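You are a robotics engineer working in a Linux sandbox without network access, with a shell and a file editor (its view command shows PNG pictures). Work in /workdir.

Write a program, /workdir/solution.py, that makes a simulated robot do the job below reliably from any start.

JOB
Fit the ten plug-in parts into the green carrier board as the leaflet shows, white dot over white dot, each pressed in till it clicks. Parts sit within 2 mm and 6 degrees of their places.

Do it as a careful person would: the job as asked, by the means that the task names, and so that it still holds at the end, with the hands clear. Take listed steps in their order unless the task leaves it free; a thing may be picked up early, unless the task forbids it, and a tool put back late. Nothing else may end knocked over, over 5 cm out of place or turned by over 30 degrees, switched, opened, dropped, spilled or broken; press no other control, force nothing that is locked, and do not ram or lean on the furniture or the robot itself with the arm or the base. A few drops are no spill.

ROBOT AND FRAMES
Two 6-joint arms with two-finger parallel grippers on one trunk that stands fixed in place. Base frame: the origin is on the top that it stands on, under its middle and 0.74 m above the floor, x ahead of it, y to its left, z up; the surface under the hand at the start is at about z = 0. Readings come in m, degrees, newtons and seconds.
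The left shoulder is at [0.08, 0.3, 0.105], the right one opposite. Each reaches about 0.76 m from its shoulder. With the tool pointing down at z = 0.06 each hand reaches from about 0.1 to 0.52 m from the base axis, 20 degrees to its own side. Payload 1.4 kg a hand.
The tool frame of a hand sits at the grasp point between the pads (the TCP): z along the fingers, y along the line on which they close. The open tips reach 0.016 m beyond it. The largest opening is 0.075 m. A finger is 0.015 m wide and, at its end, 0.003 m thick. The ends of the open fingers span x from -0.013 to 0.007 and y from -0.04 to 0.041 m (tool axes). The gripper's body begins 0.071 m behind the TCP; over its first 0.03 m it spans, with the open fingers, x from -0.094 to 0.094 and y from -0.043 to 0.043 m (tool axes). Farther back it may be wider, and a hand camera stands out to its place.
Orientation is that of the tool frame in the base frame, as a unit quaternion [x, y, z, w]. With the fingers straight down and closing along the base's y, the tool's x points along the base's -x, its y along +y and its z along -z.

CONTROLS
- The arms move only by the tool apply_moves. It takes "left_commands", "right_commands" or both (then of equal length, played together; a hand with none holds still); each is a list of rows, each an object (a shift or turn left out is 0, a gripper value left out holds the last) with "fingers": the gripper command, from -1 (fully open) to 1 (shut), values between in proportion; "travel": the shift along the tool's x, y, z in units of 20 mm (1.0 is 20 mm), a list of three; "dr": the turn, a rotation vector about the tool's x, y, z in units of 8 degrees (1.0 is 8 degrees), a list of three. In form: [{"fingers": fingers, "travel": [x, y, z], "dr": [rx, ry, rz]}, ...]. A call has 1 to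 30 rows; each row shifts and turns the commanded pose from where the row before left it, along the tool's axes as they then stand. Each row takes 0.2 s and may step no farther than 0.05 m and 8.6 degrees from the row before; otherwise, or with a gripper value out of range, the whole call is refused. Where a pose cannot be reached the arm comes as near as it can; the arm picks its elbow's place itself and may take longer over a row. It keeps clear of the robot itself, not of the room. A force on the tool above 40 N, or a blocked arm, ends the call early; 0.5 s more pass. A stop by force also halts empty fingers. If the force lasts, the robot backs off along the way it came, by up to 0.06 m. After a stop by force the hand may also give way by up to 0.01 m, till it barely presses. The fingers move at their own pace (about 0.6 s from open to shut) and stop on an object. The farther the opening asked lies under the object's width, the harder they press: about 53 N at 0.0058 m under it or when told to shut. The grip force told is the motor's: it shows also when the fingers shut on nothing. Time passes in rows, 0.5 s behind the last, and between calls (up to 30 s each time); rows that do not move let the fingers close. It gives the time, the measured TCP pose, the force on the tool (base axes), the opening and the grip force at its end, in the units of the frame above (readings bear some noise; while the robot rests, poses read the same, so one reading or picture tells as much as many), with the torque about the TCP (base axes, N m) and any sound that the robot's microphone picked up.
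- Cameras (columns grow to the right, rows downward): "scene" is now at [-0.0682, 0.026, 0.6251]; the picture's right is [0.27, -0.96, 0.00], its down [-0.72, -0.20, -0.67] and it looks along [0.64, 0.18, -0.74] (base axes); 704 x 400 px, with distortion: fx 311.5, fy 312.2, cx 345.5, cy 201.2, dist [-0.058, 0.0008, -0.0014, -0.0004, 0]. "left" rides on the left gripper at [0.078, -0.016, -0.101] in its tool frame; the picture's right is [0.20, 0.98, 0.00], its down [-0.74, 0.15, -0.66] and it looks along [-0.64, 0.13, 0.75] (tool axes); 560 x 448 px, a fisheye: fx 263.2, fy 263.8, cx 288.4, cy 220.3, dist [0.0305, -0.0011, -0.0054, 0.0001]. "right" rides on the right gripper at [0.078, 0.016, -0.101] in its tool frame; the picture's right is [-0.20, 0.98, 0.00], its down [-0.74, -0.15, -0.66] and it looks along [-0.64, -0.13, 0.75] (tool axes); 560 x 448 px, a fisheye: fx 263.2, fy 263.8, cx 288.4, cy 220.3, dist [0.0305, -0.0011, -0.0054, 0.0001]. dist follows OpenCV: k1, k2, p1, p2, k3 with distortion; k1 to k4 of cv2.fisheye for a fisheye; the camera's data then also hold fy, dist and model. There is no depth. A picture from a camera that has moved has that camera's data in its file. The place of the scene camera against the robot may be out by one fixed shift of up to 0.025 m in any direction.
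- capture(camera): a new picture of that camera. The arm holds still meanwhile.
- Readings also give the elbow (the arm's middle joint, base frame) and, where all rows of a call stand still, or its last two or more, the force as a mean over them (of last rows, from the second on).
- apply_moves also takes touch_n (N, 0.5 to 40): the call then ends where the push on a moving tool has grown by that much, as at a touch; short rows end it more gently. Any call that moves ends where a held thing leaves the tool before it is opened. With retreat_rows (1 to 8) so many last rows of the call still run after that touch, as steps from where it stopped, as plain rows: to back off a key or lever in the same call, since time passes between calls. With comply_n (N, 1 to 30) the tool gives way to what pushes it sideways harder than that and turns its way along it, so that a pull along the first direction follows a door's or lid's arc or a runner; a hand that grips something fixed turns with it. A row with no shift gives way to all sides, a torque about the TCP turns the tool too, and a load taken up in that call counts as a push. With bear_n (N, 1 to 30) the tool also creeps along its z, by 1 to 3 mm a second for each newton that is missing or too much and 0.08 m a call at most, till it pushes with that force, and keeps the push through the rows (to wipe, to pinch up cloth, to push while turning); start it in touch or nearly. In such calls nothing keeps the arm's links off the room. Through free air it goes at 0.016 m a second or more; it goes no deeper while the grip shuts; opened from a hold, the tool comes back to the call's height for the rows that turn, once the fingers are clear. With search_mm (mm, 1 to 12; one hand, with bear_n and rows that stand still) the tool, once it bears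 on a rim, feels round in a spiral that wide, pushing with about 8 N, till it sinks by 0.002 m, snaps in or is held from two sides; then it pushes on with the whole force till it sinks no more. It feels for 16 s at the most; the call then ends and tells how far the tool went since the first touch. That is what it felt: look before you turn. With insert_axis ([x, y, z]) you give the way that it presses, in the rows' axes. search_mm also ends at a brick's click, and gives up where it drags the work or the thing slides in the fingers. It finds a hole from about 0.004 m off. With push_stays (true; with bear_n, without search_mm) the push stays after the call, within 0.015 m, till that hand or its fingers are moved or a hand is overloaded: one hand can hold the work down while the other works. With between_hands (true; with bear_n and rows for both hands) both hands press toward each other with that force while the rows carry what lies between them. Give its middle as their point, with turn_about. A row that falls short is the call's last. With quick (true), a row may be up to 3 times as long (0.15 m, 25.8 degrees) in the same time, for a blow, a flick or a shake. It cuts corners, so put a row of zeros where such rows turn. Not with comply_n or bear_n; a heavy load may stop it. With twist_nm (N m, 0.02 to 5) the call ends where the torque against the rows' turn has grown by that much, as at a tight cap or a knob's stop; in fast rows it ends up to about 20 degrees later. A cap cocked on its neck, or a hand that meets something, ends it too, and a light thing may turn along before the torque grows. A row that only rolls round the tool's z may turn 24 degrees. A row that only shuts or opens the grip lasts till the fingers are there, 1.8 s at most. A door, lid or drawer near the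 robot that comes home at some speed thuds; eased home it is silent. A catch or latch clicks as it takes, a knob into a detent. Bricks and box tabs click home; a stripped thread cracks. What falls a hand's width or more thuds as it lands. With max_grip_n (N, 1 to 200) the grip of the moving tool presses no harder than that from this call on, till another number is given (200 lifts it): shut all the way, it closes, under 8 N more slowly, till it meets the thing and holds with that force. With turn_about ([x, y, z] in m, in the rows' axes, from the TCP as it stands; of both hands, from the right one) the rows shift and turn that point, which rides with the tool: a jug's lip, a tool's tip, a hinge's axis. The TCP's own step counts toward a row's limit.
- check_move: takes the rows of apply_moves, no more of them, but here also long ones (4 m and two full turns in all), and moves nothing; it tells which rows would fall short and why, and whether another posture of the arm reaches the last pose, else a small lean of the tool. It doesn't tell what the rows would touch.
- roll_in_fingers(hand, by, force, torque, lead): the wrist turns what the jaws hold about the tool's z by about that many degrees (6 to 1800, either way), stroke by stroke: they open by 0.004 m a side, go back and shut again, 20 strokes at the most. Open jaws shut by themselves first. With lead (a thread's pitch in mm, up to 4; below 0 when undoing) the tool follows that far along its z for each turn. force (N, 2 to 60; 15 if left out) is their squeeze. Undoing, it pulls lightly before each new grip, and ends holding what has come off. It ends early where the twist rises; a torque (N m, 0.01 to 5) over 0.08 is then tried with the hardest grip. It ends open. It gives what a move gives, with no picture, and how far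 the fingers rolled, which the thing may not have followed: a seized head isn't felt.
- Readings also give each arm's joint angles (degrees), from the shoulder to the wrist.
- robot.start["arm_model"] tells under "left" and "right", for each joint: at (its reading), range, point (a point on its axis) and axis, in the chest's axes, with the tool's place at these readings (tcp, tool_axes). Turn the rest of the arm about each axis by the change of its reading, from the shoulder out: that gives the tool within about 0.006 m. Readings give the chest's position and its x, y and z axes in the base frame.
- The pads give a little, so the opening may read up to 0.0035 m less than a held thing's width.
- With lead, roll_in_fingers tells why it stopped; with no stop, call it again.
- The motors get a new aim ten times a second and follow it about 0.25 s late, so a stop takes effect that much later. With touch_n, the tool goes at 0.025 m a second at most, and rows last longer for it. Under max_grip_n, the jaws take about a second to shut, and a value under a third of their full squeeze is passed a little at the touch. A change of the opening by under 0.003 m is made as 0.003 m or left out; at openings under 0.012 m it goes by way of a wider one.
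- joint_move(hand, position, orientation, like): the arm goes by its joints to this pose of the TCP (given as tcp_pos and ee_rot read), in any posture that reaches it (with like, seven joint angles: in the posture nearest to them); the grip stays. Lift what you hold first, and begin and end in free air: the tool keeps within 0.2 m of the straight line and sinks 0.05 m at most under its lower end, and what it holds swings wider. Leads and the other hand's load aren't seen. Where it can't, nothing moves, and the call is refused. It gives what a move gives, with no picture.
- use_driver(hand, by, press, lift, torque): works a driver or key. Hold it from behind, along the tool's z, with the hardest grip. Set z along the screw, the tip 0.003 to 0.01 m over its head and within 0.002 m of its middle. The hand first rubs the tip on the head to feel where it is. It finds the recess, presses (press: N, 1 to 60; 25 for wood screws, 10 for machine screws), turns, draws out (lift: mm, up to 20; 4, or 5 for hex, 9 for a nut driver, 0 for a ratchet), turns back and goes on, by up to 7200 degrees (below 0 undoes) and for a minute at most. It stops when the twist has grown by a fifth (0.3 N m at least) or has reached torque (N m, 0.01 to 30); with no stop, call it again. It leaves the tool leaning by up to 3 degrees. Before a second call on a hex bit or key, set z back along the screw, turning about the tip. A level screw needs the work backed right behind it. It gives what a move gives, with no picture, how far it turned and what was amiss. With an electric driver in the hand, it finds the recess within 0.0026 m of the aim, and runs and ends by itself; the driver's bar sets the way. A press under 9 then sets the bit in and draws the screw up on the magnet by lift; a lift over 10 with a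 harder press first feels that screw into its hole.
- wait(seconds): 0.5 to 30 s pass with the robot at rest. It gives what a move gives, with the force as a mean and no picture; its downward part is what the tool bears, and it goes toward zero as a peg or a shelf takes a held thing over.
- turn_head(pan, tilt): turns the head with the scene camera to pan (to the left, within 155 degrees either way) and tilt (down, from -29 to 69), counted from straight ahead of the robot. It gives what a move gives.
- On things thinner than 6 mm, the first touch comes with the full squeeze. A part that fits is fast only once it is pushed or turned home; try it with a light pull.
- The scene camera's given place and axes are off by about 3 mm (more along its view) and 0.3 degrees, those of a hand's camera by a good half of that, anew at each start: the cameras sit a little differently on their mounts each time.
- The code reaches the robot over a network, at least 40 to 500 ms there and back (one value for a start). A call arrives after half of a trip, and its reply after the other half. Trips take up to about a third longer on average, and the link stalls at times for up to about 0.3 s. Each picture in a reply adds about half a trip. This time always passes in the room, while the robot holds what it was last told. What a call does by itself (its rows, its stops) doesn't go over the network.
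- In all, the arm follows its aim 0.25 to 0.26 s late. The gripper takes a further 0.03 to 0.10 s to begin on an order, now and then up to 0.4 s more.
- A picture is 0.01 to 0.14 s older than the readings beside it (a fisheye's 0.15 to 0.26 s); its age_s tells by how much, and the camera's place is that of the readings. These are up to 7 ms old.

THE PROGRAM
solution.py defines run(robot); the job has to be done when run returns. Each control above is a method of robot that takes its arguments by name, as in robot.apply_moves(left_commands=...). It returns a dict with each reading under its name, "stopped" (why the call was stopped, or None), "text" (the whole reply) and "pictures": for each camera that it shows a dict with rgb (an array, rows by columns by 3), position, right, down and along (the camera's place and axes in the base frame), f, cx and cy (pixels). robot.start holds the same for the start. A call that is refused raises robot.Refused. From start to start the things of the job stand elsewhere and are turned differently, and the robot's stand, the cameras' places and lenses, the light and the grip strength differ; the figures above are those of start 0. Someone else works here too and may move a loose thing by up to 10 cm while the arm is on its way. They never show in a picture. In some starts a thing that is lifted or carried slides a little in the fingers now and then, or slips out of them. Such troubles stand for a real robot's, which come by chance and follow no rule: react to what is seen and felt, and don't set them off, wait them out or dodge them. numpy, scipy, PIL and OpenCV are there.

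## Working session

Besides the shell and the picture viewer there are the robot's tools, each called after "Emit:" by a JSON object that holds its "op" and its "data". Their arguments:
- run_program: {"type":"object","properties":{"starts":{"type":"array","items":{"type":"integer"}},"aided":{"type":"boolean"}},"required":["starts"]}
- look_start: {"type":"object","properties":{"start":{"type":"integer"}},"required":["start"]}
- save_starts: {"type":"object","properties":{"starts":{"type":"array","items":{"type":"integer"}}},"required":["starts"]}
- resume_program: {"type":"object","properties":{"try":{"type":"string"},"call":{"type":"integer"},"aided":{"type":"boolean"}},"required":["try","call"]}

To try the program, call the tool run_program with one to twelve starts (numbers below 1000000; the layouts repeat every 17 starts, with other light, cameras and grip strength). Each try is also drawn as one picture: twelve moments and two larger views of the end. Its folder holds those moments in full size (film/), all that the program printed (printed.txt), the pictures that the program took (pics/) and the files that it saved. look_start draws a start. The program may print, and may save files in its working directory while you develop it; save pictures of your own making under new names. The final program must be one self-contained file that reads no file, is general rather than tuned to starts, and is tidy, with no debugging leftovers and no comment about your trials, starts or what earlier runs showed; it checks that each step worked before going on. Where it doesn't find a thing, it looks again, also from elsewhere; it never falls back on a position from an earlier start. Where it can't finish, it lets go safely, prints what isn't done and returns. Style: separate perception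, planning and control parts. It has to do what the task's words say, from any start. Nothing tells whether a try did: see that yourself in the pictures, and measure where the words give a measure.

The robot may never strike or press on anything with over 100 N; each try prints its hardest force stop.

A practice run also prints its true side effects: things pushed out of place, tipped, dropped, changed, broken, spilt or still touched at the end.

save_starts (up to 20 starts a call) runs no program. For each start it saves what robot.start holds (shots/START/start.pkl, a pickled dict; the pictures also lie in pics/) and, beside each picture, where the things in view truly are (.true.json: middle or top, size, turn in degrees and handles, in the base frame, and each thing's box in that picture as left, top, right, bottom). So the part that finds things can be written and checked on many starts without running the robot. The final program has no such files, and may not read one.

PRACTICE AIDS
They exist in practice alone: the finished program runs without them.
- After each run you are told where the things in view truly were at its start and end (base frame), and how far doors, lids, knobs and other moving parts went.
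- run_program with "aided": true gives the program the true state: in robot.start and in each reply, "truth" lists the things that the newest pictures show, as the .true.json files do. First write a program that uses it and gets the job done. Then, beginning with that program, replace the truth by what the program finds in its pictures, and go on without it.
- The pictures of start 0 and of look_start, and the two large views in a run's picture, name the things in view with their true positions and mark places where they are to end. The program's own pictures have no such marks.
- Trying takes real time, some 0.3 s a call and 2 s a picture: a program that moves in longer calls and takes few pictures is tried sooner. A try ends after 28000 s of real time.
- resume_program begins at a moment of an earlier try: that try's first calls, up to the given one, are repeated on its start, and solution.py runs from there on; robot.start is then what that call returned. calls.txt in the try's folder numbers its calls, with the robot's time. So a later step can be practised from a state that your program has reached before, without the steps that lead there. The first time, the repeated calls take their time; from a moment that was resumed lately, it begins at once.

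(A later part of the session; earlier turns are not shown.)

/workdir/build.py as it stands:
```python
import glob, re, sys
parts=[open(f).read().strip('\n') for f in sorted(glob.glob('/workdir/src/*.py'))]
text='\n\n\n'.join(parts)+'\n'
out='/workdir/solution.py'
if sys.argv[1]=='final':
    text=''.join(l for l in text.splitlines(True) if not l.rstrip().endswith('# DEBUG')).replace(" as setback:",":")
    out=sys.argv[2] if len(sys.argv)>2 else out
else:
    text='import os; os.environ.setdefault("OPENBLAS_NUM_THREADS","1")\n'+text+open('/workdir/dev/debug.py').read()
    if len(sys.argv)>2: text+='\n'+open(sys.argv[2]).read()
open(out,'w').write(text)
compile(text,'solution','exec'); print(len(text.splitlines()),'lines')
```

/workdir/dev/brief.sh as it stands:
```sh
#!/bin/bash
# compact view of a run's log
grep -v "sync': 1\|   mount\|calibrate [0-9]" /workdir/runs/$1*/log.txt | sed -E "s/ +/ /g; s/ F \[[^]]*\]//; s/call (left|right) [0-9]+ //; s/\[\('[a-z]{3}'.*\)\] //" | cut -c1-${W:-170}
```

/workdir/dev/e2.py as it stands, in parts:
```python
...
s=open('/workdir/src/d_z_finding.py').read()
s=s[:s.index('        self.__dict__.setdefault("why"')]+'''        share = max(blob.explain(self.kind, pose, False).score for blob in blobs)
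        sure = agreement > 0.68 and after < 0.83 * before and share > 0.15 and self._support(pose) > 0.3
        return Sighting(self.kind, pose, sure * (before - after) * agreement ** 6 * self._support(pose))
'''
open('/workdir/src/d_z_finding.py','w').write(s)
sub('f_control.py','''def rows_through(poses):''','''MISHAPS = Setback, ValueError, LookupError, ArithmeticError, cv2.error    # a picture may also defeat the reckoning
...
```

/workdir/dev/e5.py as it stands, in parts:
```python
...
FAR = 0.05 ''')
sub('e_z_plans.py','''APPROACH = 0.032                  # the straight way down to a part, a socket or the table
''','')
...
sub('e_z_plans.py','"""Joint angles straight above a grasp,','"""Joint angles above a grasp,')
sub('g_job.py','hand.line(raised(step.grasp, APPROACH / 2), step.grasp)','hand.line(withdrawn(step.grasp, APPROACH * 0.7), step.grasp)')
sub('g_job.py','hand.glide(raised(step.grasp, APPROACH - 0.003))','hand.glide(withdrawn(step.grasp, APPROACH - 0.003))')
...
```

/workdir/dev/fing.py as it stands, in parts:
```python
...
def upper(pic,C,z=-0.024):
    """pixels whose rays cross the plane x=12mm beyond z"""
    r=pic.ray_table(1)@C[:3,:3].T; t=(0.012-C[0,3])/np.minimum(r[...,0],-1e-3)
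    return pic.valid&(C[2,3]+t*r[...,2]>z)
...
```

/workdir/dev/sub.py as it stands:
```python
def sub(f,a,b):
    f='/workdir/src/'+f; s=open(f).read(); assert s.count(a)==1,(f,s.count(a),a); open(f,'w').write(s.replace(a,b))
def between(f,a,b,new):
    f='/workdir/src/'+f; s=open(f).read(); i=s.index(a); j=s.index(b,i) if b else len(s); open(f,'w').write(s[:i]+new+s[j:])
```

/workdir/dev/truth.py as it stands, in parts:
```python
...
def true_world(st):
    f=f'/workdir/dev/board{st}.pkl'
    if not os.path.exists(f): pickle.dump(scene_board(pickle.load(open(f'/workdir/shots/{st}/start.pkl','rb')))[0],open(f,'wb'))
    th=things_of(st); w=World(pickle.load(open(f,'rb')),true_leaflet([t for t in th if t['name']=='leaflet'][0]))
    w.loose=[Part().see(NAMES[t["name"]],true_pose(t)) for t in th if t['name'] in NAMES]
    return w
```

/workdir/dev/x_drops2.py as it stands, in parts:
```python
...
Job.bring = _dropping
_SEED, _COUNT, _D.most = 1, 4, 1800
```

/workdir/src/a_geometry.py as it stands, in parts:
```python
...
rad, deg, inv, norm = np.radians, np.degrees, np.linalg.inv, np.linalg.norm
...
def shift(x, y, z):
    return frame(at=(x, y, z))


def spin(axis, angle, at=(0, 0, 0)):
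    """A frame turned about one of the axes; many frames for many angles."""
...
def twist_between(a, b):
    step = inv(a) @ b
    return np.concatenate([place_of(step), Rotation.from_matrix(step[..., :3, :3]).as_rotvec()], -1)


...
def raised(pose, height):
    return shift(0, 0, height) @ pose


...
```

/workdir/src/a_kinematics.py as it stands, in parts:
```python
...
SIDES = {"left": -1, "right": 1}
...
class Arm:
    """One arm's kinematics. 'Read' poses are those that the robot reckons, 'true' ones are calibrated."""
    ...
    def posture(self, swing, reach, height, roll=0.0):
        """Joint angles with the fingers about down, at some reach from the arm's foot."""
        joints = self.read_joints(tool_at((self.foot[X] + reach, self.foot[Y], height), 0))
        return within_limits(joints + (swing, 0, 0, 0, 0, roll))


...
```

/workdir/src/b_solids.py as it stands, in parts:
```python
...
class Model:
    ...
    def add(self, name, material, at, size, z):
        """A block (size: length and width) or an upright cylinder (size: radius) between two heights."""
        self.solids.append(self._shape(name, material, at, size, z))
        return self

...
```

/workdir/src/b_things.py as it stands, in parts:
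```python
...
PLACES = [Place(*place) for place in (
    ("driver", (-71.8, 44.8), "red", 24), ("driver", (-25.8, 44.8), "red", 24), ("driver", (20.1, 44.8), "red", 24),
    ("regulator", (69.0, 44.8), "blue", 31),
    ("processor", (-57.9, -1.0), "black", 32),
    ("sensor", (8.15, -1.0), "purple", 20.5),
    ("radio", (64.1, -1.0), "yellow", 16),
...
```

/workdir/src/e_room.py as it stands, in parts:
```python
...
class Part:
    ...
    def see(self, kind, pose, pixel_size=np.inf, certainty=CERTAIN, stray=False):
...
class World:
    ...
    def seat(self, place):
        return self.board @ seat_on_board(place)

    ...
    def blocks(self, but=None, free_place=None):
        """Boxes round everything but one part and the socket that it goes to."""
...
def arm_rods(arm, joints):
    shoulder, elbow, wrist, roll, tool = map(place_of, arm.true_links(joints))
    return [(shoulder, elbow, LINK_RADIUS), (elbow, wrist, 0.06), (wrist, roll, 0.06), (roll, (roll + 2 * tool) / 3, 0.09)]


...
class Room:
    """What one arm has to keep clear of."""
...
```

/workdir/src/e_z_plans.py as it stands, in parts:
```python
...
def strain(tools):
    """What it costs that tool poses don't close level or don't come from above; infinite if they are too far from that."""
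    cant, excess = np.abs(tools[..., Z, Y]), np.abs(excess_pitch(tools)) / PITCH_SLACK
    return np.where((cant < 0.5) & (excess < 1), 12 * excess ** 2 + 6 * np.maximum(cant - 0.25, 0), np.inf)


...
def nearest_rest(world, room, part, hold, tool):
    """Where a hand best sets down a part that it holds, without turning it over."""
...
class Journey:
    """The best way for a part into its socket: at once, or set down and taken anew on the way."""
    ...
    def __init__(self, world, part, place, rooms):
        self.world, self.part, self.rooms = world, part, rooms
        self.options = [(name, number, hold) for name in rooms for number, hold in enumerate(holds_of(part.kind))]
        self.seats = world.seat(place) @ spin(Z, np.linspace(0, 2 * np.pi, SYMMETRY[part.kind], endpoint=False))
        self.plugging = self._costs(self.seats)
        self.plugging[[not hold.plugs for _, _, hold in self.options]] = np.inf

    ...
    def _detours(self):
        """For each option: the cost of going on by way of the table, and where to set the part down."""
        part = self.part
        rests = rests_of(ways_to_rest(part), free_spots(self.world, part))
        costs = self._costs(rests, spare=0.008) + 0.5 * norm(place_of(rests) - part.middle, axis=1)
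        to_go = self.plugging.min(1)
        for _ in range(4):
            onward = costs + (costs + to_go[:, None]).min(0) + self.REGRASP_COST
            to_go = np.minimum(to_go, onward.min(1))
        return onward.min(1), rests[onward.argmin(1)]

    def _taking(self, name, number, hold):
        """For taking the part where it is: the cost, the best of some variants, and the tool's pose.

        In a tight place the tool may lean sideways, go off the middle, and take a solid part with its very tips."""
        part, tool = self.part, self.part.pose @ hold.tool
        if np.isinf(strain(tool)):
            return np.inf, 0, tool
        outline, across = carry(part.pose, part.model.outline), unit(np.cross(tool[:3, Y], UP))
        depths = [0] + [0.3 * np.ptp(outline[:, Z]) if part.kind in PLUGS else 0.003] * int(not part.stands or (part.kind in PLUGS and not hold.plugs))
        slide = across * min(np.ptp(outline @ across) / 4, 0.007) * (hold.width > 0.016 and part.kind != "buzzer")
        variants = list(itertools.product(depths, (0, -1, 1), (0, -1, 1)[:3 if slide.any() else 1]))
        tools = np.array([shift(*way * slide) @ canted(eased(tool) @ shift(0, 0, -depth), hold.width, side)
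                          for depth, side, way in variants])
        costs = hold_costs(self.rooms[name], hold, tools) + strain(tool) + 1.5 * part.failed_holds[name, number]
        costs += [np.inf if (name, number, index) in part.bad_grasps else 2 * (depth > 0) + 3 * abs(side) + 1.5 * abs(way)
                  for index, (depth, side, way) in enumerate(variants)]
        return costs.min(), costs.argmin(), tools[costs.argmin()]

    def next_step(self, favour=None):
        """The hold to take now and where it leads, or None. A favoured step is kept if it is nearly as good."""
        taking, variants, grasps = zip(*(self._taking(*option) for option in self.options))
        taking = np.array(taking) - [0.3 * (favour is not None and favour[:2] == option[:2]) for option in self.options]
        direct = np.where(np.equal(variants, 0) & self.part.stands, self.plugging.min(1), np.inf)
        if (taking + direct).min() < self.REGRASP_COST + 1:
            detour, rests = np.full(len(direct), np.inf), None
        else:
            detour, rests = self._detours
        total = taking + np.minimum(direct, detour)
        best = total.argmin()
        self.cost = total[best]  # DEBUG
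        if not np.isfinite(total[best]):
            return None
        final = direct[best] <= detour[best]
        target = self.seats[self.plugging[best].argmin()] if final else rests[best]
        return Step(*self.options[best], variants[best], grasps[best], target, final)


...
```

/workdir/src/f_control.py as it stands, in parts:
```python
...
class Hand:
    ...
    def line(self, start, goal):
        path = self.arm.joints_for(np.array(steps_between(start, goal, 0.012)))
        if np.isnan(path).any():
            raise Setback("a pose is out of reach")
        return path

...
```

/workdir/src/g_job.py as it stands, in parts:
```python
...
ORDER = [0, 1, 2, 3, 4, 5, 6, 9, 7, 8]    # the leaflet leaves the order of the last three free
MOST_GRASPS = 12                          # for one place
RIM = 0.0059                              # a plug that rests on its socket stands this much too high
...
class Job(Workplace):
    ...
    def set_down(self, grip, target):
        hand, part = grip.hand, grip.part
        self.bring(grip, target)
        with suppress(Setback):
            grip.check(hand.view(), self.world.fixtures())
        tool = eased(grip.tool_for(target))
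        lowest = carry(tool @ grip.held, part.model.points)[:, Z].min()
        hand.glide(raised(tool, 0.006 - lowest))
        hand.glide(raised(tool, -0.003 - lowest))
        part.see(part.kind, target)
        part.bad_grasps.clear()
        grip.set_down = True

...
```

```bash
cd /workdir; W=200 dev/brief.sh 041_start188 | awk -F'[][ ]' '$2>=553 && $2<=626' | cut -c1-160 | grep -v "socket\|in hand"; W=200 dev/brief.sh 041_start188 | awk -F'[][ ]' '$2>=1118' | grep "plan\|=====" | head -8; cat dev/plan_test.py; cat src/e_room.py | sed -n '1,180p'
```

```text
[557 843s] ===== 6 radio [411.7 -20.8 9.5]
[557 843s] plan right 6.0 w 20.00 pitch 0 cant 0 [ 280. -200. 0.] y120.0 up [0. 0. 1.]
[566 867s] seen exactly radio 0.89 [411.9 -20.7 0. ] y115.6 whole | vs truth [-1. 0. -0.] yaw -0 tilt 0/0
[566 867s] seen fuse -2.92 [410.8 -18.9 0. ] y105.0 whole | vs truth [ 14. -56. 5.] yaw -1 tilt 0/90
[566 867s] plan right 7.0 w 20.00 pitch 0 cant 0 final
[572 881s] seen exactly radio 0.76 [413.3 -20.5 -0. ] y116.0 whole | vs truth [ 0. 1. -0.] yaw 0 tilt 0/0
[572 881s] plan right 6.0 w 20.00 pitch 0 cant 0 [ 280. -200. 0.] y120.0 up [0. 0. 1.]
[578 896s] seen exactly radio 0.87 [413.3 -21.4 -0. ] y115.6 whole | vs truth [ 0. -0. -0.] yaw -0 tilt 0/0
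[578 896s] plan right 6.0 w 20.00 pitch 0 cant 0 [ 280. -200. 0.] y120.0 up [0. 0. 1.]
[585 904s] grasped w 18.60 N 57.70 off [-0.7 1.2 1.7 -0.2 0.1 0.2]
[595 918s] ===== 6 radio [ 280. -200. 9.6]
[595 918s] plan right 7.0 w 20.00 pitch 0 cant 0 final
[601 930s] seen exactly radio 0.84 [ 281.4 -198.5 0. ] y119.7 whole | vs truth [ 0. -1. -0.] yaw -0 tilt 0/0
[601 930s] plan right 7.0 w 20.00 pitch 0 cant 0 final
[607 936s] grasped w 18.90 N 57.90 off [-0.1 -0.8 0.4 0.1 0.2 0.2]
[623 956s] LANDED aimed [0. 0.] by readings [ 0.1 0.8 3.9 -1.2 -1.5 -0.1] 7 [0.6, 0.7, -3] [0.1, 0.3, -1]
[624 958s] {'bear_n': 12} [264.3 -73.4 42.5] w 18.90 
[626 961s] {'bear_n': 20} [264.2 -73.1 37.1] w 18.90 heard: snap
[1123 1639s] ===== 6 radio [ 295.6 -194.4 9.6]
[1123 1639s] plan right 6.0 w 20.00 pitch 0 cant 0 [ 295.6 -194.4 0. ] y120.0 up [0. 0. 1.]
[1128 1648s] plan right 6.0 w 20.00 pitch 0 cant 0 [ 295.5 -195. 0. ] y120.0 up [0. 0. 1.]
[1142 1662s] ===== 6 radio [ 295.5 -195. 9.6]
[1142 1662s] plan right 6.0 w 20.00 pitch 0 cant 0 [ 295.5 -195. 0. ] y120.0 up [0. 0. 1.]
[1146 1666s] plan right 6.0 w 20.00 pitch 0 cant 0 [ 296.6 -194.6 0. ] y120.0 up [0. 0. 1.]
[1160 1680s] ===== 6 radio [ 296.6 -194.6 9.6]
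[1160 1680s] plan right 6.0 w 20.00 pitch 0 cant 0 [ 296.6 -194.6 0. ] y120.0 up [0. 0. 1.]
from truth import *
arms={h:Arm(h) for h in SIDES}
park={h:a.posture(rad(-80),0.22,0.15) for h,a in arms.items()}
for st in eval(sys.argv[1]):
    w=true_world(st); line=[]; t0=time.time(); print('start',st,'board',place_of(w.board),round(deg(heading(w.board))),len(w.loose),'parts')
    now=dict(park)
    for place in [0,1,2,3,4,5,6,9,7,8]:
        kind=PLACES[place].kind; c=[p for p in w.loose if p.kind==kind]
        if not c: line.append(kind+':missing'); continue
        part=c[0]; txt=kind[:4]+':'
        for n in range(6):
            rooms={h:Room(a,w.blocks(part,place),arm_rods(arms[o],park[o])) for (h,a),o in zip(arms.items(),list(arms)[::-1])}
            j=Journey(w,part,place,rooms); s=j.next_step()
            if s is None: txt+=f'NONE at {part.middle} plug {j.plugging.min():.1f}'; break
            a=arms[s.hand]; t=s.grasp; txt+='C' if abs(t[2,1])>0.05 else ''; t2=eased(s.target@s.hold.tool)
            txt+=f'{s.hand[0]}{deg(pitch_of(t)):.0f}>{deg(pitch_of(t2)):.0f}'.replace('-0>','0>').replace('>-0','>0').replace('0>0','')+(f'({j.cost:.1f})' if n==0 else '')+' '
            q1=a.joints_for(raised(t,APPROACH)); q2=a.joints_for(raised(t2,APPROACH))
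            o='left' if s.hand=='right' else 'right'
            if now[o] is not park[o]:
                if route(Room(arms[o],w.blocks(),arm_rods(a,park[s.hand])),now[o],park[o],0.04) is None: txt+='NOPARK '
                now[o]=park[o]
            if route(Room(a,w.blocks(),arm_rods(arms[o],park[o])),now[s.hand],q1,s.hold.width+FINGER_ROOM) is None: txt+='NOROUTE1 '
            if route(Room(a,w.blocks(part),arm_rods(arms[o],park[o])),q1,q2,s.hold.width,carry(inv(s.hold.tool),part.model.outline)) is None: txt+='NOROUTE2 '
            now[s.hand]=q2
            if s.final: w.loose.remove(part); w.seated.add(place); break
            part.pose=s.target
        line.append(txt)
    print('   ',' | '.join(line),round(time.time()-t0,1),flush=True)
# =============================================================================
# PLANNING: what stands where, and how far a hand stays from it
# =============================================================================

Block = namedtuple("Block", "pose half")     # an oriented box: its middle's frame and half its size
Clearance = namedtuple("Clearance", "things robot table")
APPROACH = 0.032                             # the straight way down to a part, a socket or the table
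FAR = 0.05                                   # clearances beyond this are all alike
LINK_RADIUS = 0.045


def block(pose, low, high):
    return Block(pose @ shift(*np.add(low, high) / 2), np.subtract(high, low) / 2)


ROBOT_RODS = [((0.06, y, 0), (0.06, y, 0.10), 0.048) for y in (-0.3, 0.3)] + [((-0.03, 0, 0), (-0.03, 0, 0.06), 0.076)]
MAST = ((-0.03, 0, 0.07), (-0.09, 0, 0.6), 0.04)
ROBOT_BLOCKS = [block(shift(0.06, y + step, 0), (-0.037, -0.034, -0.1), (0.037, 0.034, 0.009))
                for y in (-0.3, 0.3) for step in (-0.07, 0.07)]
# The robot keeps its hands out of these, going by its own readings.
FOOT_GUARDS = [((0.06, y - 0.075, 0.039), (0.06, y + 0.075, 0.039), 0.039) for y in (-0.3, 0.3)]

GLIMPSED, UNCLEAR, SEEN, CERTAIN = range(4)    # a part has been seen in part, whole, well enough to tell what it is, or closely


class Part:
    """A loose part, and what has gone wrong with it so far. A stray one has fallen onto the board."""

    def __init__(self):
        self.kind = self.pose = self.model = None
        self.pixel_size, self.certainty, self.stray, self.setbacks = np.inf, GLIMPSED, False, 0
        self.bad_grasps, self.failed_holds = set(), Counter()    # those that can't be had, and those that were tried in vain

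    def see(self, kind, pose, pixel_size=np.inf, certainty=CERTAIN, stray=False):
        if kind == "buzzer":    # it is round, so its x may be taken as level
            pose = pose @ spin(Z, -heading(pose) if pose[Z, Z] > 0.99 else np.arctan2(-pose[Z, X], pose[Z, Y]))
        if self.kind != kind or norm(carry(pose, self.model.middle) - self.middle) > 0.015:
            self.bad_grasps.clear()
        self.kind, self.pose, self.model = kind, pose, part_model(kind)
        self.pixel_size, self.certainty, self.stray = pixel_size, certainty, stray
        return self

    @property
    def middle(self):
        return carry(self.pose, self.model.middle)

    @property
    def stands(self):
        """Whether it stands upright on the table."""
        return self.pose[Z, Z] > 0.99 and not self.stray


class World:
    """All that is known of the work area."""

    def __init__(self, board, leaflet):
        self.board, self.leaflet = board, leaflet
        self.loose, self.lost, self.seated, self.fallen_kinds = [], [], set(), set()

    def lose(self, part):
        """Strikes a part off the list, since it isn't where it was thought to be."""
        part.certainty = UNCLEAR if part.certainty == CERTAIN else GLIMPSED
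        self.loose.remove(part)
        self.lost.append(part)

    def drop(self, part, pose):
        """Notes that a part has fallen from some pose."""
        self.lose(part.see(part.kind, shift(*carry(pose, part.model.middle)[:2], 0) @ on_table(part.model, pose)))
        self.fallen_kinds.add(part.kind)

    def add_stray(self, kind, pose):
        """Notes a part that has been found on the board, in place of whatever was thought to be there."""
        part = next((part for part in reversed(self.lost) if part.kind == kind), Part()).see(kind, pose, 0, stray=True)
        self.lost = [other for other in self.lost if other is not part]
        self.loose = [other for other in self.loose if norm(other.middle - part.middle) > 0.015] + [part]

    def wanted_kinds(self):
        return [place.kind for index, place in enumerate(PLACES) if index not in self.seated]

    def seat(self, place):
        return self.board @ seat_on_board(place)

    def riders(self):
        """The seated parts, with their poses on the board."""
        return [(part_model(PLACES[place].kind), seat_on_board(place)) for place in self.seated]

    def fixtures(self):
        return [(board_model(), self.board)] + [(model, self.board @ pose) for model, pose in self.riders()]

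    def fixed_blocks(self):
        blocks = [block(self.board, solid.low, solid.high) for solid in board_model().solids[:2]]
        blocks += [block(self.seat(place), *box) for place in self.seated for box in part_boxes(PLACES[place].kind)]
        return blocks + [block(self.leaflet, (-0.004, -0.215, 0), (0.15, 0.215, 0.305))]

    def blocks(self, but=None, free_place=None):
        """Boxes round everything but one part and the socket that it goes to."""
        blocks = [block(part.pose, part.model.low, part.model.high) for part in self.loose
                  if part is not but and part.certainty > GLIMPSED]
        blocks += [block(self.board, solid.low, solid.high) for place in set(range(len(PLACES))) - self.seated - {free_place}
                   for solid in board_model().sockets[place]]
        return blocks + self.fixed_blocks()


@lru_cache(64)
def gripper_points(opening):
    """Points on the gripper, in the tool's frame (opening in mm)."""
    points = []
    for z in (16.3, 11, 5, -3, -12, -26, -40, -55):
        back, front, outer = (np.interp(-z, (-16.3, 12, 55), v) for v in ((-6.6, -33, -98), (6.6, 13, 22), (3, 8, 26)))
        for x, side, y in itertools.product(span(back, front, 8 if z > -10 else 22), (-1, 1), (0, outer)):
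            points.append((x, side * (opening / 2 + (y if x > -50 else y / 2)), z))
    points += itertools.product(span(-95, 28, 35), span(-47, 47, 35), (-70, -100))
    return np.array(points) * MM


def hand_points(arm, opening):
    housing = np.array(list(itertools.product((-14, 0, 14), (-14, 14), (-24, 0)))) * MM
    return np.vstack([gripper_points(2 * round(opening / 2 / MM)), carry(arm.mount, housing),
                      span(place_of(arm.mount), (0, 0, -0.13), 0.025)])


def arm_rods(arm, joints):
    shoulder, elbow, wrist, roll, tool = map(place_of, arm.true_links(joints))
    return [(shoulder, elbow, LINK_RADIUS), (elbow, wrist, 0.06), (wrist, roll, 0.06), (roll, (roll + 2 * tool) / 3, 0.09)]


def distance_to_blocks(points, blocks):
    """Each point's distance to the nearest block; below 0 inside one."""
    flat = points.reshape(-1, 3)
    (x, y, z), nearest = flat.T.copy(), np.full(len(flat), 1.0)
    for pose, half in blocks:
        middle, reach = place_of(pose), np.abs(pose[:3, :3]) @ half + FAR + LINK_RADIUS * (half[Z] > 0.1)
        near = np.flatnonzero((np.abs(x - middle[X]) < reach[X]) & (np.abs(y - middle[Y]) < reach[Y])
                              & (z < middle[Z] + reach[Z]))
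        outside = np.abs((flat[near] - middle) @ pose[:3, :3]) - half
        nearest[near] = np.minimum(nearest[near], norm(np.maximum(outside, 0), axis=1) + np.minimum(outside.max(1), 0))
    return nearest.reshape(points.shape[:-1])


def offset_from_line(points, a, b):
    offset, length = points - a, np.subtract(b, a)
    return offset - np.clip((offset * length).sum(-1) / (length ** 2).sum(-1), 0, 1)[..., None] * length


def distance_to_rod(points, a, b, radius):
    return norm(offset_from_line(points, a, b), axis=-1) - radius


def withdrawn(tool, height):
    """Tool poses some way up. Beside a foot they also draw back from it, across the line on which the fingers close."""
    tip, across, drift = place_of(tool) + TIP * tool[..., :3, Z], np.cross(tool[..., :3, Y], UP), 0
    for a, b, radius in FOOT_GUARDS:
        away = offset_from_line(tip, a, b) * (1, 1, 0)
        distance = norm(away, axis=-1)
        drift += np.clip((radius + 0.055 - distance) / 0.025, 0, 1) * np.clip(1.5 * (away * across).sum(-1) / distance, -1, 1)
    tool = raised(tool, height)
    tool[..., :3, 3] += 0.7 * min(height, APPROACH) * drift[..., None] * across
    return tool


class Room:
    """What one arm has to keep clear of."""

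    def __init__(self, arm, blocks, other_arm):
        self.arm, self.blocks, self.rods = arm, blocks, [*ROBOT_RODS, MAST, *other_arm]

    def clearance(self, joints, opening, load=np.zeros((0, 3))):
        """How far the arm stays from things, the robot's body and the table, at each of some joint angles."""
        shoulder, elbow, wrist, roll, tool = self.arm.true_links(joints)
        shape = np.vstack([load, hand_points(self.arm, opening)])
        hand = carry(tool, shape)
        motors = np.concatenate([place_of(wrist)[:, None], carry(roll, [(0, 0, 0), (0, 0, 0.045)])], 1)
        points = np.concatenate([hand, motors], 1)
        radii = np.r_[np.zeros(hand.shape[1]), [LINK_RADIUS] * motors.shape[1]]
        rods = self.rods + [(place_of(shoulder)[:, None], place_of(elbow)[:, None], 0.04)]
        body = [distance_to_rod(points[:, ::-2], *rod) - radii[::-2] for rod in rods]
        read = carry(self.arm.read_pose(joints), shape[len(load):])
        body += [distance_to_blocks(hand, ROBOT_BLOCKS)] + [distance_to_rod(read, *rod) for rod in FOOT_GUARDS]
        return Clearance(np.minimum((distance_to_blocks(points, self.blocks) - radii).min(1), FAR),
                         np.minimum(np.concatenate(body, 1).min(1), FAR), hand[..., Z].min(1))
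```

```bash
cd /workdir/dev; python - <<'E'
from sub import *
sub('e_z_plans.py','''        self.seats = world.seat(place)''','''        self.distrust = np.array([1.5 * part.failed_holds[name, number] for name, number, _ in self.options])
        self.seats = world.seat(place)''')
sub('e_z_plans.py','''        to_go = self.plugging.min(1)
''','''        for pose in (part.pose, *part.earlier_poses):    # going back to these would lead round in circles
            costs += norm(twist_between(pose, rests) * (1, 1, 1, 0.1, 0.1, 0.1), axis=1) < 0.03
        to_go = self.plugging.min(1)
''')
sub('e_z_plans.py','''(costs + to_go[:, None]).min(0)''','''(costs + (to_go + self.distrust)[:, None]).min(0)''')
sub('e_z_plans.py',''' + strain(tool) + 1.5 * part.failed_holds[name, number]''',''' + strain(tool)''')
sub('e_z_plans.py','''        taking = np.array(taking) - [0.3 * (favour''','''        taking = taking + self.distrust - [0.3 * (favour''')
sub('e_room.py','''    # those that can't be had, and those that were tried in vain
''','''    # those that can't be had, and those that were tried in vain
        self.earlier_poses = []
''')
sub('g_job.py','''        part.see(part.kind, target)
''','''        part.earlier_poses.append(part.pose)
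        part.see(part.kind, target)
''')
sub('g_job.py','MOST_GRASPS = 12 ','MOST_GRASPS = 18 ')
E
cat ../src/a_geometry.py; cd ..; W=200 dev/brief.sh 041_start198 | awk -F'[][ ]' '$2>=705 && $2<=755' | cut -c1-160;  W=200 dev/brief.sh 041_start188 | awk -F'[][ ]' '$2>=1000 && $2<=1060' | cut -c1-160
```

```text
# =============================================================================
# GEOMETRY
# =============================================================================

rad, deg, inv, norm = np.radians, np.degrees, np.linalg.inv, np.linalg.norm
MM = 0.001
X, Y, Z = range(3)
UP = np.array([0.0, 0.0, 1.0])


def frame(rotation=np.eye(3), at=(0, 0, 0)):
    pose = np.eye(4)
    pose[:3, :3], pose[:3, 3] = rotation, at
    return pose


def shift(x, y, z):
    return frame(at=(x, y, z))


def spin(axis, angle, at=(0, 0, 0)):
    """A frame turned about one of the axes; many frames for many angles."""
    pose = np.zeros(np.shape(angle) + (4, 4))
    i, j = (axis + 1) % 3, (axis + 2) % 3
    pose[..., axis, axis] = pose[..., 3, 3] = 1
    pose[..., i, i] = pose[..., j, j] = np.cos(angle)
    pose[..., j, i], pose[..., i, j], pose[..., :3, 3] = np.sin(angle), -np.sin(angle), at
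    return pose


def place_of(pose):
    return pose[..., :3, 3]


def carry(pose, points):
    """Points taken from a frame into its parent; one set of them for each of many frames."""
    offset = place_of(pose) if pose.ndim == 2 else place_of(pose)[..., None, :]
    return np.asarray(points, float) @ np.swapaxes(pose[..., :3, :3], -1, -2) + offset


def nudge(pose, twist):
    """The pose after a shift and a turn in its own axes."""
    return pose @ frame(cv2.Rodrigues(np.asarray(twist[3:], float))[0], twist[:3])


def twist_between(a, b):
    step = inv(a) @ b
    return np.concatenate([place_of(step), Rotation.from_matrix(step[..., :3, :3]).as_rotvec()], -1)


def blend(a, b, share):
    return nudge(a, twist_between(a, b) * share)


def gap_between(a, b):
    """The distance and the angle between two poses."""
    twist = twist_between(a, b)
    return norm(twist[:3]), norm(twist[3:])


def raised(pose, height):
    return shift(0, 0, height) @ pose


def along_sight(pose, eye, plane):
    """A pose moved along the line from an eye, till its origin lies in a frame's x-y plane."""
    sight = place_of(pose) - eye
    return shift(*sight * -place_of(inv(plane) @ pose)[Z] / (plane[:3, Z] @ sight)) @ pose


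def heading(pose):
    return np.arctan2(pose[1, 0], pose[0, 0])


def unit(vector):
    return np.asarray(vector, float) / norm(vector)


def span(a, b, spacing):
    return np.linspace(a, b, 2 + int(norm(np.subtract(a, b)) / spacing))
[706 1231s] socket b 0.79 [ 0.2 0.4 -0.9] same (0.84, 0, 0) OFF [-0.5, 0.3, -0.0, 0.3, -0.0, 0.1]
[709 1235s] ===== 9 buzzer [ 349. -165.2 8.5]
[709 1235s] plan right 1.0 w 17.50 pitch 0 cant 0 final
[713 1242s] seen exactly buzzer 0.95 [ 352. -167. 0.] y-2.3 whole | vs truth [-1. -0. -0.] yaw 14 tilt 0/0
[713 1242s] plan right 1.0 w 17.50 pitch 0 cant 0 final
[719 1251s] grasped w 16.50 N 52.20 off [ 0.7 0.1 0.5 -0. 0.1 0.3]
[721 1252s] in hand p 0.78 [-0. 0. 0.] | vs truth [-1. -0. 1.] yaw -14 tilt 0/0
[726 1262s] socket b 0.83 [-0.2 -0.6 -0.3] same (0.77, 0, 0) OFF [1.7, 1.0, 21.7, 0.0, -0.2, -0.2]
[731 1270s] LANDED aimed [0. 0.] by readings [ 1.1 -0.7 1.9 -0.9 0.5 -0.2] 4 [-0.1, 0.8, -2] [0.1, -0.3, -1]
[732 1271s] {'bear_n': 12} [219.1 34.2 46.8] w 16.50 
[733 1271s] socket b 0.79 [-1. -0.3 -1.3] same (0.57, 0, 0) OFF [-0.2, -1.0, 2.8, -1.2, 0.4, -0.1]
[734 1275s] {'bear_n': 20} [218.5 34.5 44.7] w 16.50 heard: snap
[735 1277s] {'bear_n': 30} [216.9 33.3 42.5] w 16.50 
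[736 1278s] miss [-0.5 -2.8 0. ] drift [-0.2 -1. 0. ]
[739 1281s] MOVED? (0.48, 0, 1) [(1.7, 0.46, 4192), (2.1, 0.55, 4112), (-5.6, 0.49, 5233), (6.1, 0.4, 4113)]
[739 1281s] socket b 0.79 [ 0.2 0.7 -0.4] p 0.55 [-1.7 -0.5 -1.1] OFF [-0.6, -2.8, 9.0, -1.9, 0.5, 0.0]
[749 1293s] LANDED aimed [0.09 0.51] by readings [-0.9 -2.6 7.9 -5.7 2.1 -0.1] 8 [0.2, -3.1, -3] [0.2, -3.5, -2]
[750 1295s] {'bear_n': 12} [219.6 35.3 45.1] w 16.50 
[751 1295s] socket b 0.80 [-1. 0. -1.8] same (0.69, 0, 0) OFF [-0.6, -3.3, 9.1, -5.7, 2.2, -0.1]
[752 1297s] miss [-0.4 -1.7 -0. ] drift [-0.7 -2. 0. ]
[755 1300s] socket b 0.79 [-0.3 0.7 -0.4] same (0.94, 0, 0) OFF [-0.3, -1.3, 6.0, -2.0, 0.6, 0.1]
[1003 1437s] ===== 8 fuse [320.3 158.5 10.1]
[1003 1437s] plan left 6.0 w 10.00 pitch 0 cant 0 final
[1009 1447s] seen exactly fuse 0.83 [320.4 159.6 0. ] y-0.2 whole | vs truth [-2. 1. 0.] yaw -0 tilt 0/0
[1009 1447s] plan left 6.0 w 10.00 pitch 0 cant 0 final
[1015 1453s] grasped w 9.00 N 57.90 off [ 0.9 0.5 0.4 -0. 0.2 0.1]
[1017 1454s] in hand p 0.67 [-0.1 0. -0. ] | vs truth [-1. 1. 0.] yaw 0 tilt 0/0
[1018 1460s] {} [220.7 -11. 80.2] w 0.00 stopped in row 23 (left hand): the held thing left the tool; the commanded pose is now the measured one
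[1018 1460s] trouble: stopped in row 23 (left hand): the held thing left the tool; the commanded pose is now the measured one
[1022 1464s] FELL [220.6 -10.4 52. ] y-89.3
[1022 1464s] SETBACK stopped in row 23 (left hand): the held thing left the tool; the commanded pose is now the measured one
[1029 1484s] seen fuse 0.76 [153.3 7.3 5. ] y-135.0 whole | vs truth [-1. 0. 0.] yaw -173 tilt 90/90
[1029 1484s] seen radio 0.89 [ 295.6 -194.4 0. ] y120.0 whole | vs truth [ 1. -0. -0.] yaw 0 tilt 0/0
[1029 1484s] ===== 8 fuse [146.2 14.5 5. ]
[1029 1484s] plan left 35.6 w 22.00 pitch 49 cant -8 [120. 80. 0.] y-30.0 up [0. 0. 1.]
[1038 1509s] seen exactly fuse 0.88 [152.4 5. 5. ] y-142.2 whole | vs truth [-1. -1. 0.] yaw 180 tilt 90/90
[1038 1509s] plan left 35.0 w 22.00 pitch 48 cant 0 [120. 80. 0.] y-30.0 up [0. 0. 1.]
[1043 1518s] grasped w 20.70 N 58.20 off [ 2.2 0.1 0.3 -0.1 -3.1 -0.1]
[1045 1519s] in hand p 0.65 [-0.7 -0. -0.5] | vs truth [ 0. -2. 0.] yaw 180 tilt 90/90
[1050 1538s] in hand same (0.64, 0, 1) | vs truth [-2. -2. 1.] yaw 0 tilt 7/7
[1055 1543s] ===== 8 fuse [120. 80. 10.1]
[1055 1543s] plan left 6.0 w 10.00 pitch 0 cant 0 final
[1060 1551s] seen radio 0.15 [ 6.2 -32.7 0. ] y-60.0 | vs truth [-289. 161. -0.] yaw -180 tilt 0/0
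[1060 1551s] seen exactly fuse 0.82 [120.4 79.2 0. ] y-30.5 whole | vs truth [-2. -1. 0.] yaw -1 tilt 0/0
[1060 1551s] plan left 6.0 w 10.00 pitch 0 cant 0 final
```

```bash
cd /workdir; python build.py dev >/dev/null; cd dev; cat > plan_stress.py <<'E'
from truth import *
arms={h:Arm(h) for h in SIDES}
park={h:a.posture(rad(-80),0.22,0.15) for h,a in arms.items()}
rng=np.random.default_rng(int(sys.argv[2]))
for st in eval(sys.argv[1]):
    w=true_world(st); line=[]; t0=time.time()
    for place in [0,1,2,3,4,5,6,9,7,8]:
        kind=PLACES[place].kind; c=[p for p in w.loose if p.kind==kind]
        if not c: continue
        part=c[0]; txt=kind[:4]+':'; fails=3
        for n in range(18):
            rooms={h:Room(a,w.blocks(part,place),arm_rods(arms[o],park[o])) for (h,a),o in zip(arms.items(),list(arms)[::-1])}
            j=Journey(w,part,place,rooms); s=j.next_step()
            if s is None: txt+=f'NONE at {part.middle}'; break
            txt+=s.hand[0].upper() if s.final else s.hand[0]
            target=s.target
            if s.final:
                if not fails: break
                fails-=1; part.failed_holds[s.hand,s.number]+=1
                o='left' if s.hand=='right' else 'right'
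                target=nearest_rest(w,Room(arms[s.hand],w.blocks(part),arm_rods(arms[o],park[o])),part,s.hold,raised(s.target@s.hold.tool,0.03))
            part.earlier_poses.append(part.pose)
            part.see(kind,shift(*rng.normal(0,0.002,2),0)@target@spin(Z,rng.normal(0,0.02)*(target[2,2]>.9)))
        else: txt+='!!!LOOP'
        w.loose.remove(part); w.seated.add(place)
        line.append(txt)
    print(st,' '.join(line),round(time.time()-t0),flush=True)
E
(timeout 570 python plan_stress.py "range(0,9)" 0 > ../tmp/ps0.txt 2>&1 &) ; timeout 570 python plan_stress.py "range(9,17)" 1 > ../tmp/ps1.txt 2>&1; sleep 5; cat ../tmp/ps0.txt ../tmp/ps1.txt | cut -c1-220
```

```text
0 driv:LLLL driv:LLLL driv:LLLL regu:lLLLL proc:LLLL sens:LLLL radi:LLLL buzz:LLLL rela:lLLLL fuse:llLLLL 30
1 driv:LLLL driv:LLLL driv:RRRR regu:rRRRR proc:rLLLlR sens:RLRL radi:RRRrL buzz:RRRR rela:rRRLL fuse:llLRLR 40
2 driv:LLLL driv:LLLL driv:LLLL regu:LLLL proc:LLLL sens:LLLL radi:LLLL buzz:LLLL rela:lLLLL fuse:lLLLL 25
3 driv:LLLL driv:LLLL driv:rLLLL regu:LLLL proc:rLLLL sens:lLLLL radi:LLLlR buzz:LLLL rela:lrLLLL 32
4 driv:LLLL driv:LLLL driv:rLLLL regu:rLLLL proc:LLLL sens:LLLL radi:RLLR buzz:RLLL rela:llLLLL fuse:llLLLL 40
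5 driv:lLLLL driv:lLLLL driv:rLLLL regu:lLLLL proc:LLLL sens:LLLL radi:lLRRR buzz:RLLL rela:rLLLL fuse:rrLLLL 41
6 driv:rLLLL driv:LLLL driv:RRRR regu:lRRRR proc:RLLL sens:LRRL radi:RRRR buzz:RRRR rela:rLLLL fuse:llLRRL 37
7 driv:LLLL driv:LLLL driv:RRRR regu:lRRRR proc:RLLL sens:LRRL radi:RRRrL buzz:RRRR rela:rrRLLR fuse:llLLRR 36
9 driv:LLLL driv:LLLL driv:rLLLL regu:lLRRR proc:LLLL sens:LRLL radi:LRRL buzz:RRRR rela:rLLLL fuse:llLLLL 33
10 driv:LLLL driv:LLLL driv:RRRR regu:lRRRR proc:rLLLL sens:rRRLL radi:RRRR buzz:RRRR rela:rRLLL fuse:rRRLL 38
11 driv:LLLL driv:rLLLL regu:lLLLlR proc:LLLrL sens:LLLR radi:LRRL buzz:RRRL rela:llLLLL fuse:lLRLR 38
12 driv:RLLL driv:rRRRR driv:RRRR regu:lRRRR proc:rRLRL sens:RRLL radi:rRRRR buzz:RRRR rela:rrRLLR fuse:lLRRL 36
13 driv:LLLL driv:LLLL driv:LLLL regu:LLLL proc:lLLLL sens:LLLL radi:rLLLL buzz:RLLL rela:llLLLL fuse:lrLLLL 38
14 driv:LLLL driv:LLLL driv:rLLLL regu:lLLLlR proc:rLLLL sens:LLLL radi:RRLL buzz:RRRL rela:rrLLLL fuse:lLLRL 36
15 driv:LLLL driv:LLLL driv:RRRR regu:lRRRR proc:rLLLlR sens:rRRRR radi:RRRR buzz:RRRR rela:rRLLR fuse:lLLRR 35
16 driv:LLLL driv:lLLLL driv:rLLLL regu:LLLR proc:rLLLL sens:LLLL radi:RRRrL buzz:RRLL rela:lrLLLL fuse:rrLLLL 38
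```

```bash
cd /workdir; sed -i 's/_SEED, _COUNT, _D.most = 1, 4, 1800/_SEED, _COUNT, _D.most = 2, 4, 2000/' dev/x_drops2.py; python build.py dev dev/x_drops2.py
```

```text
2592 lines
```

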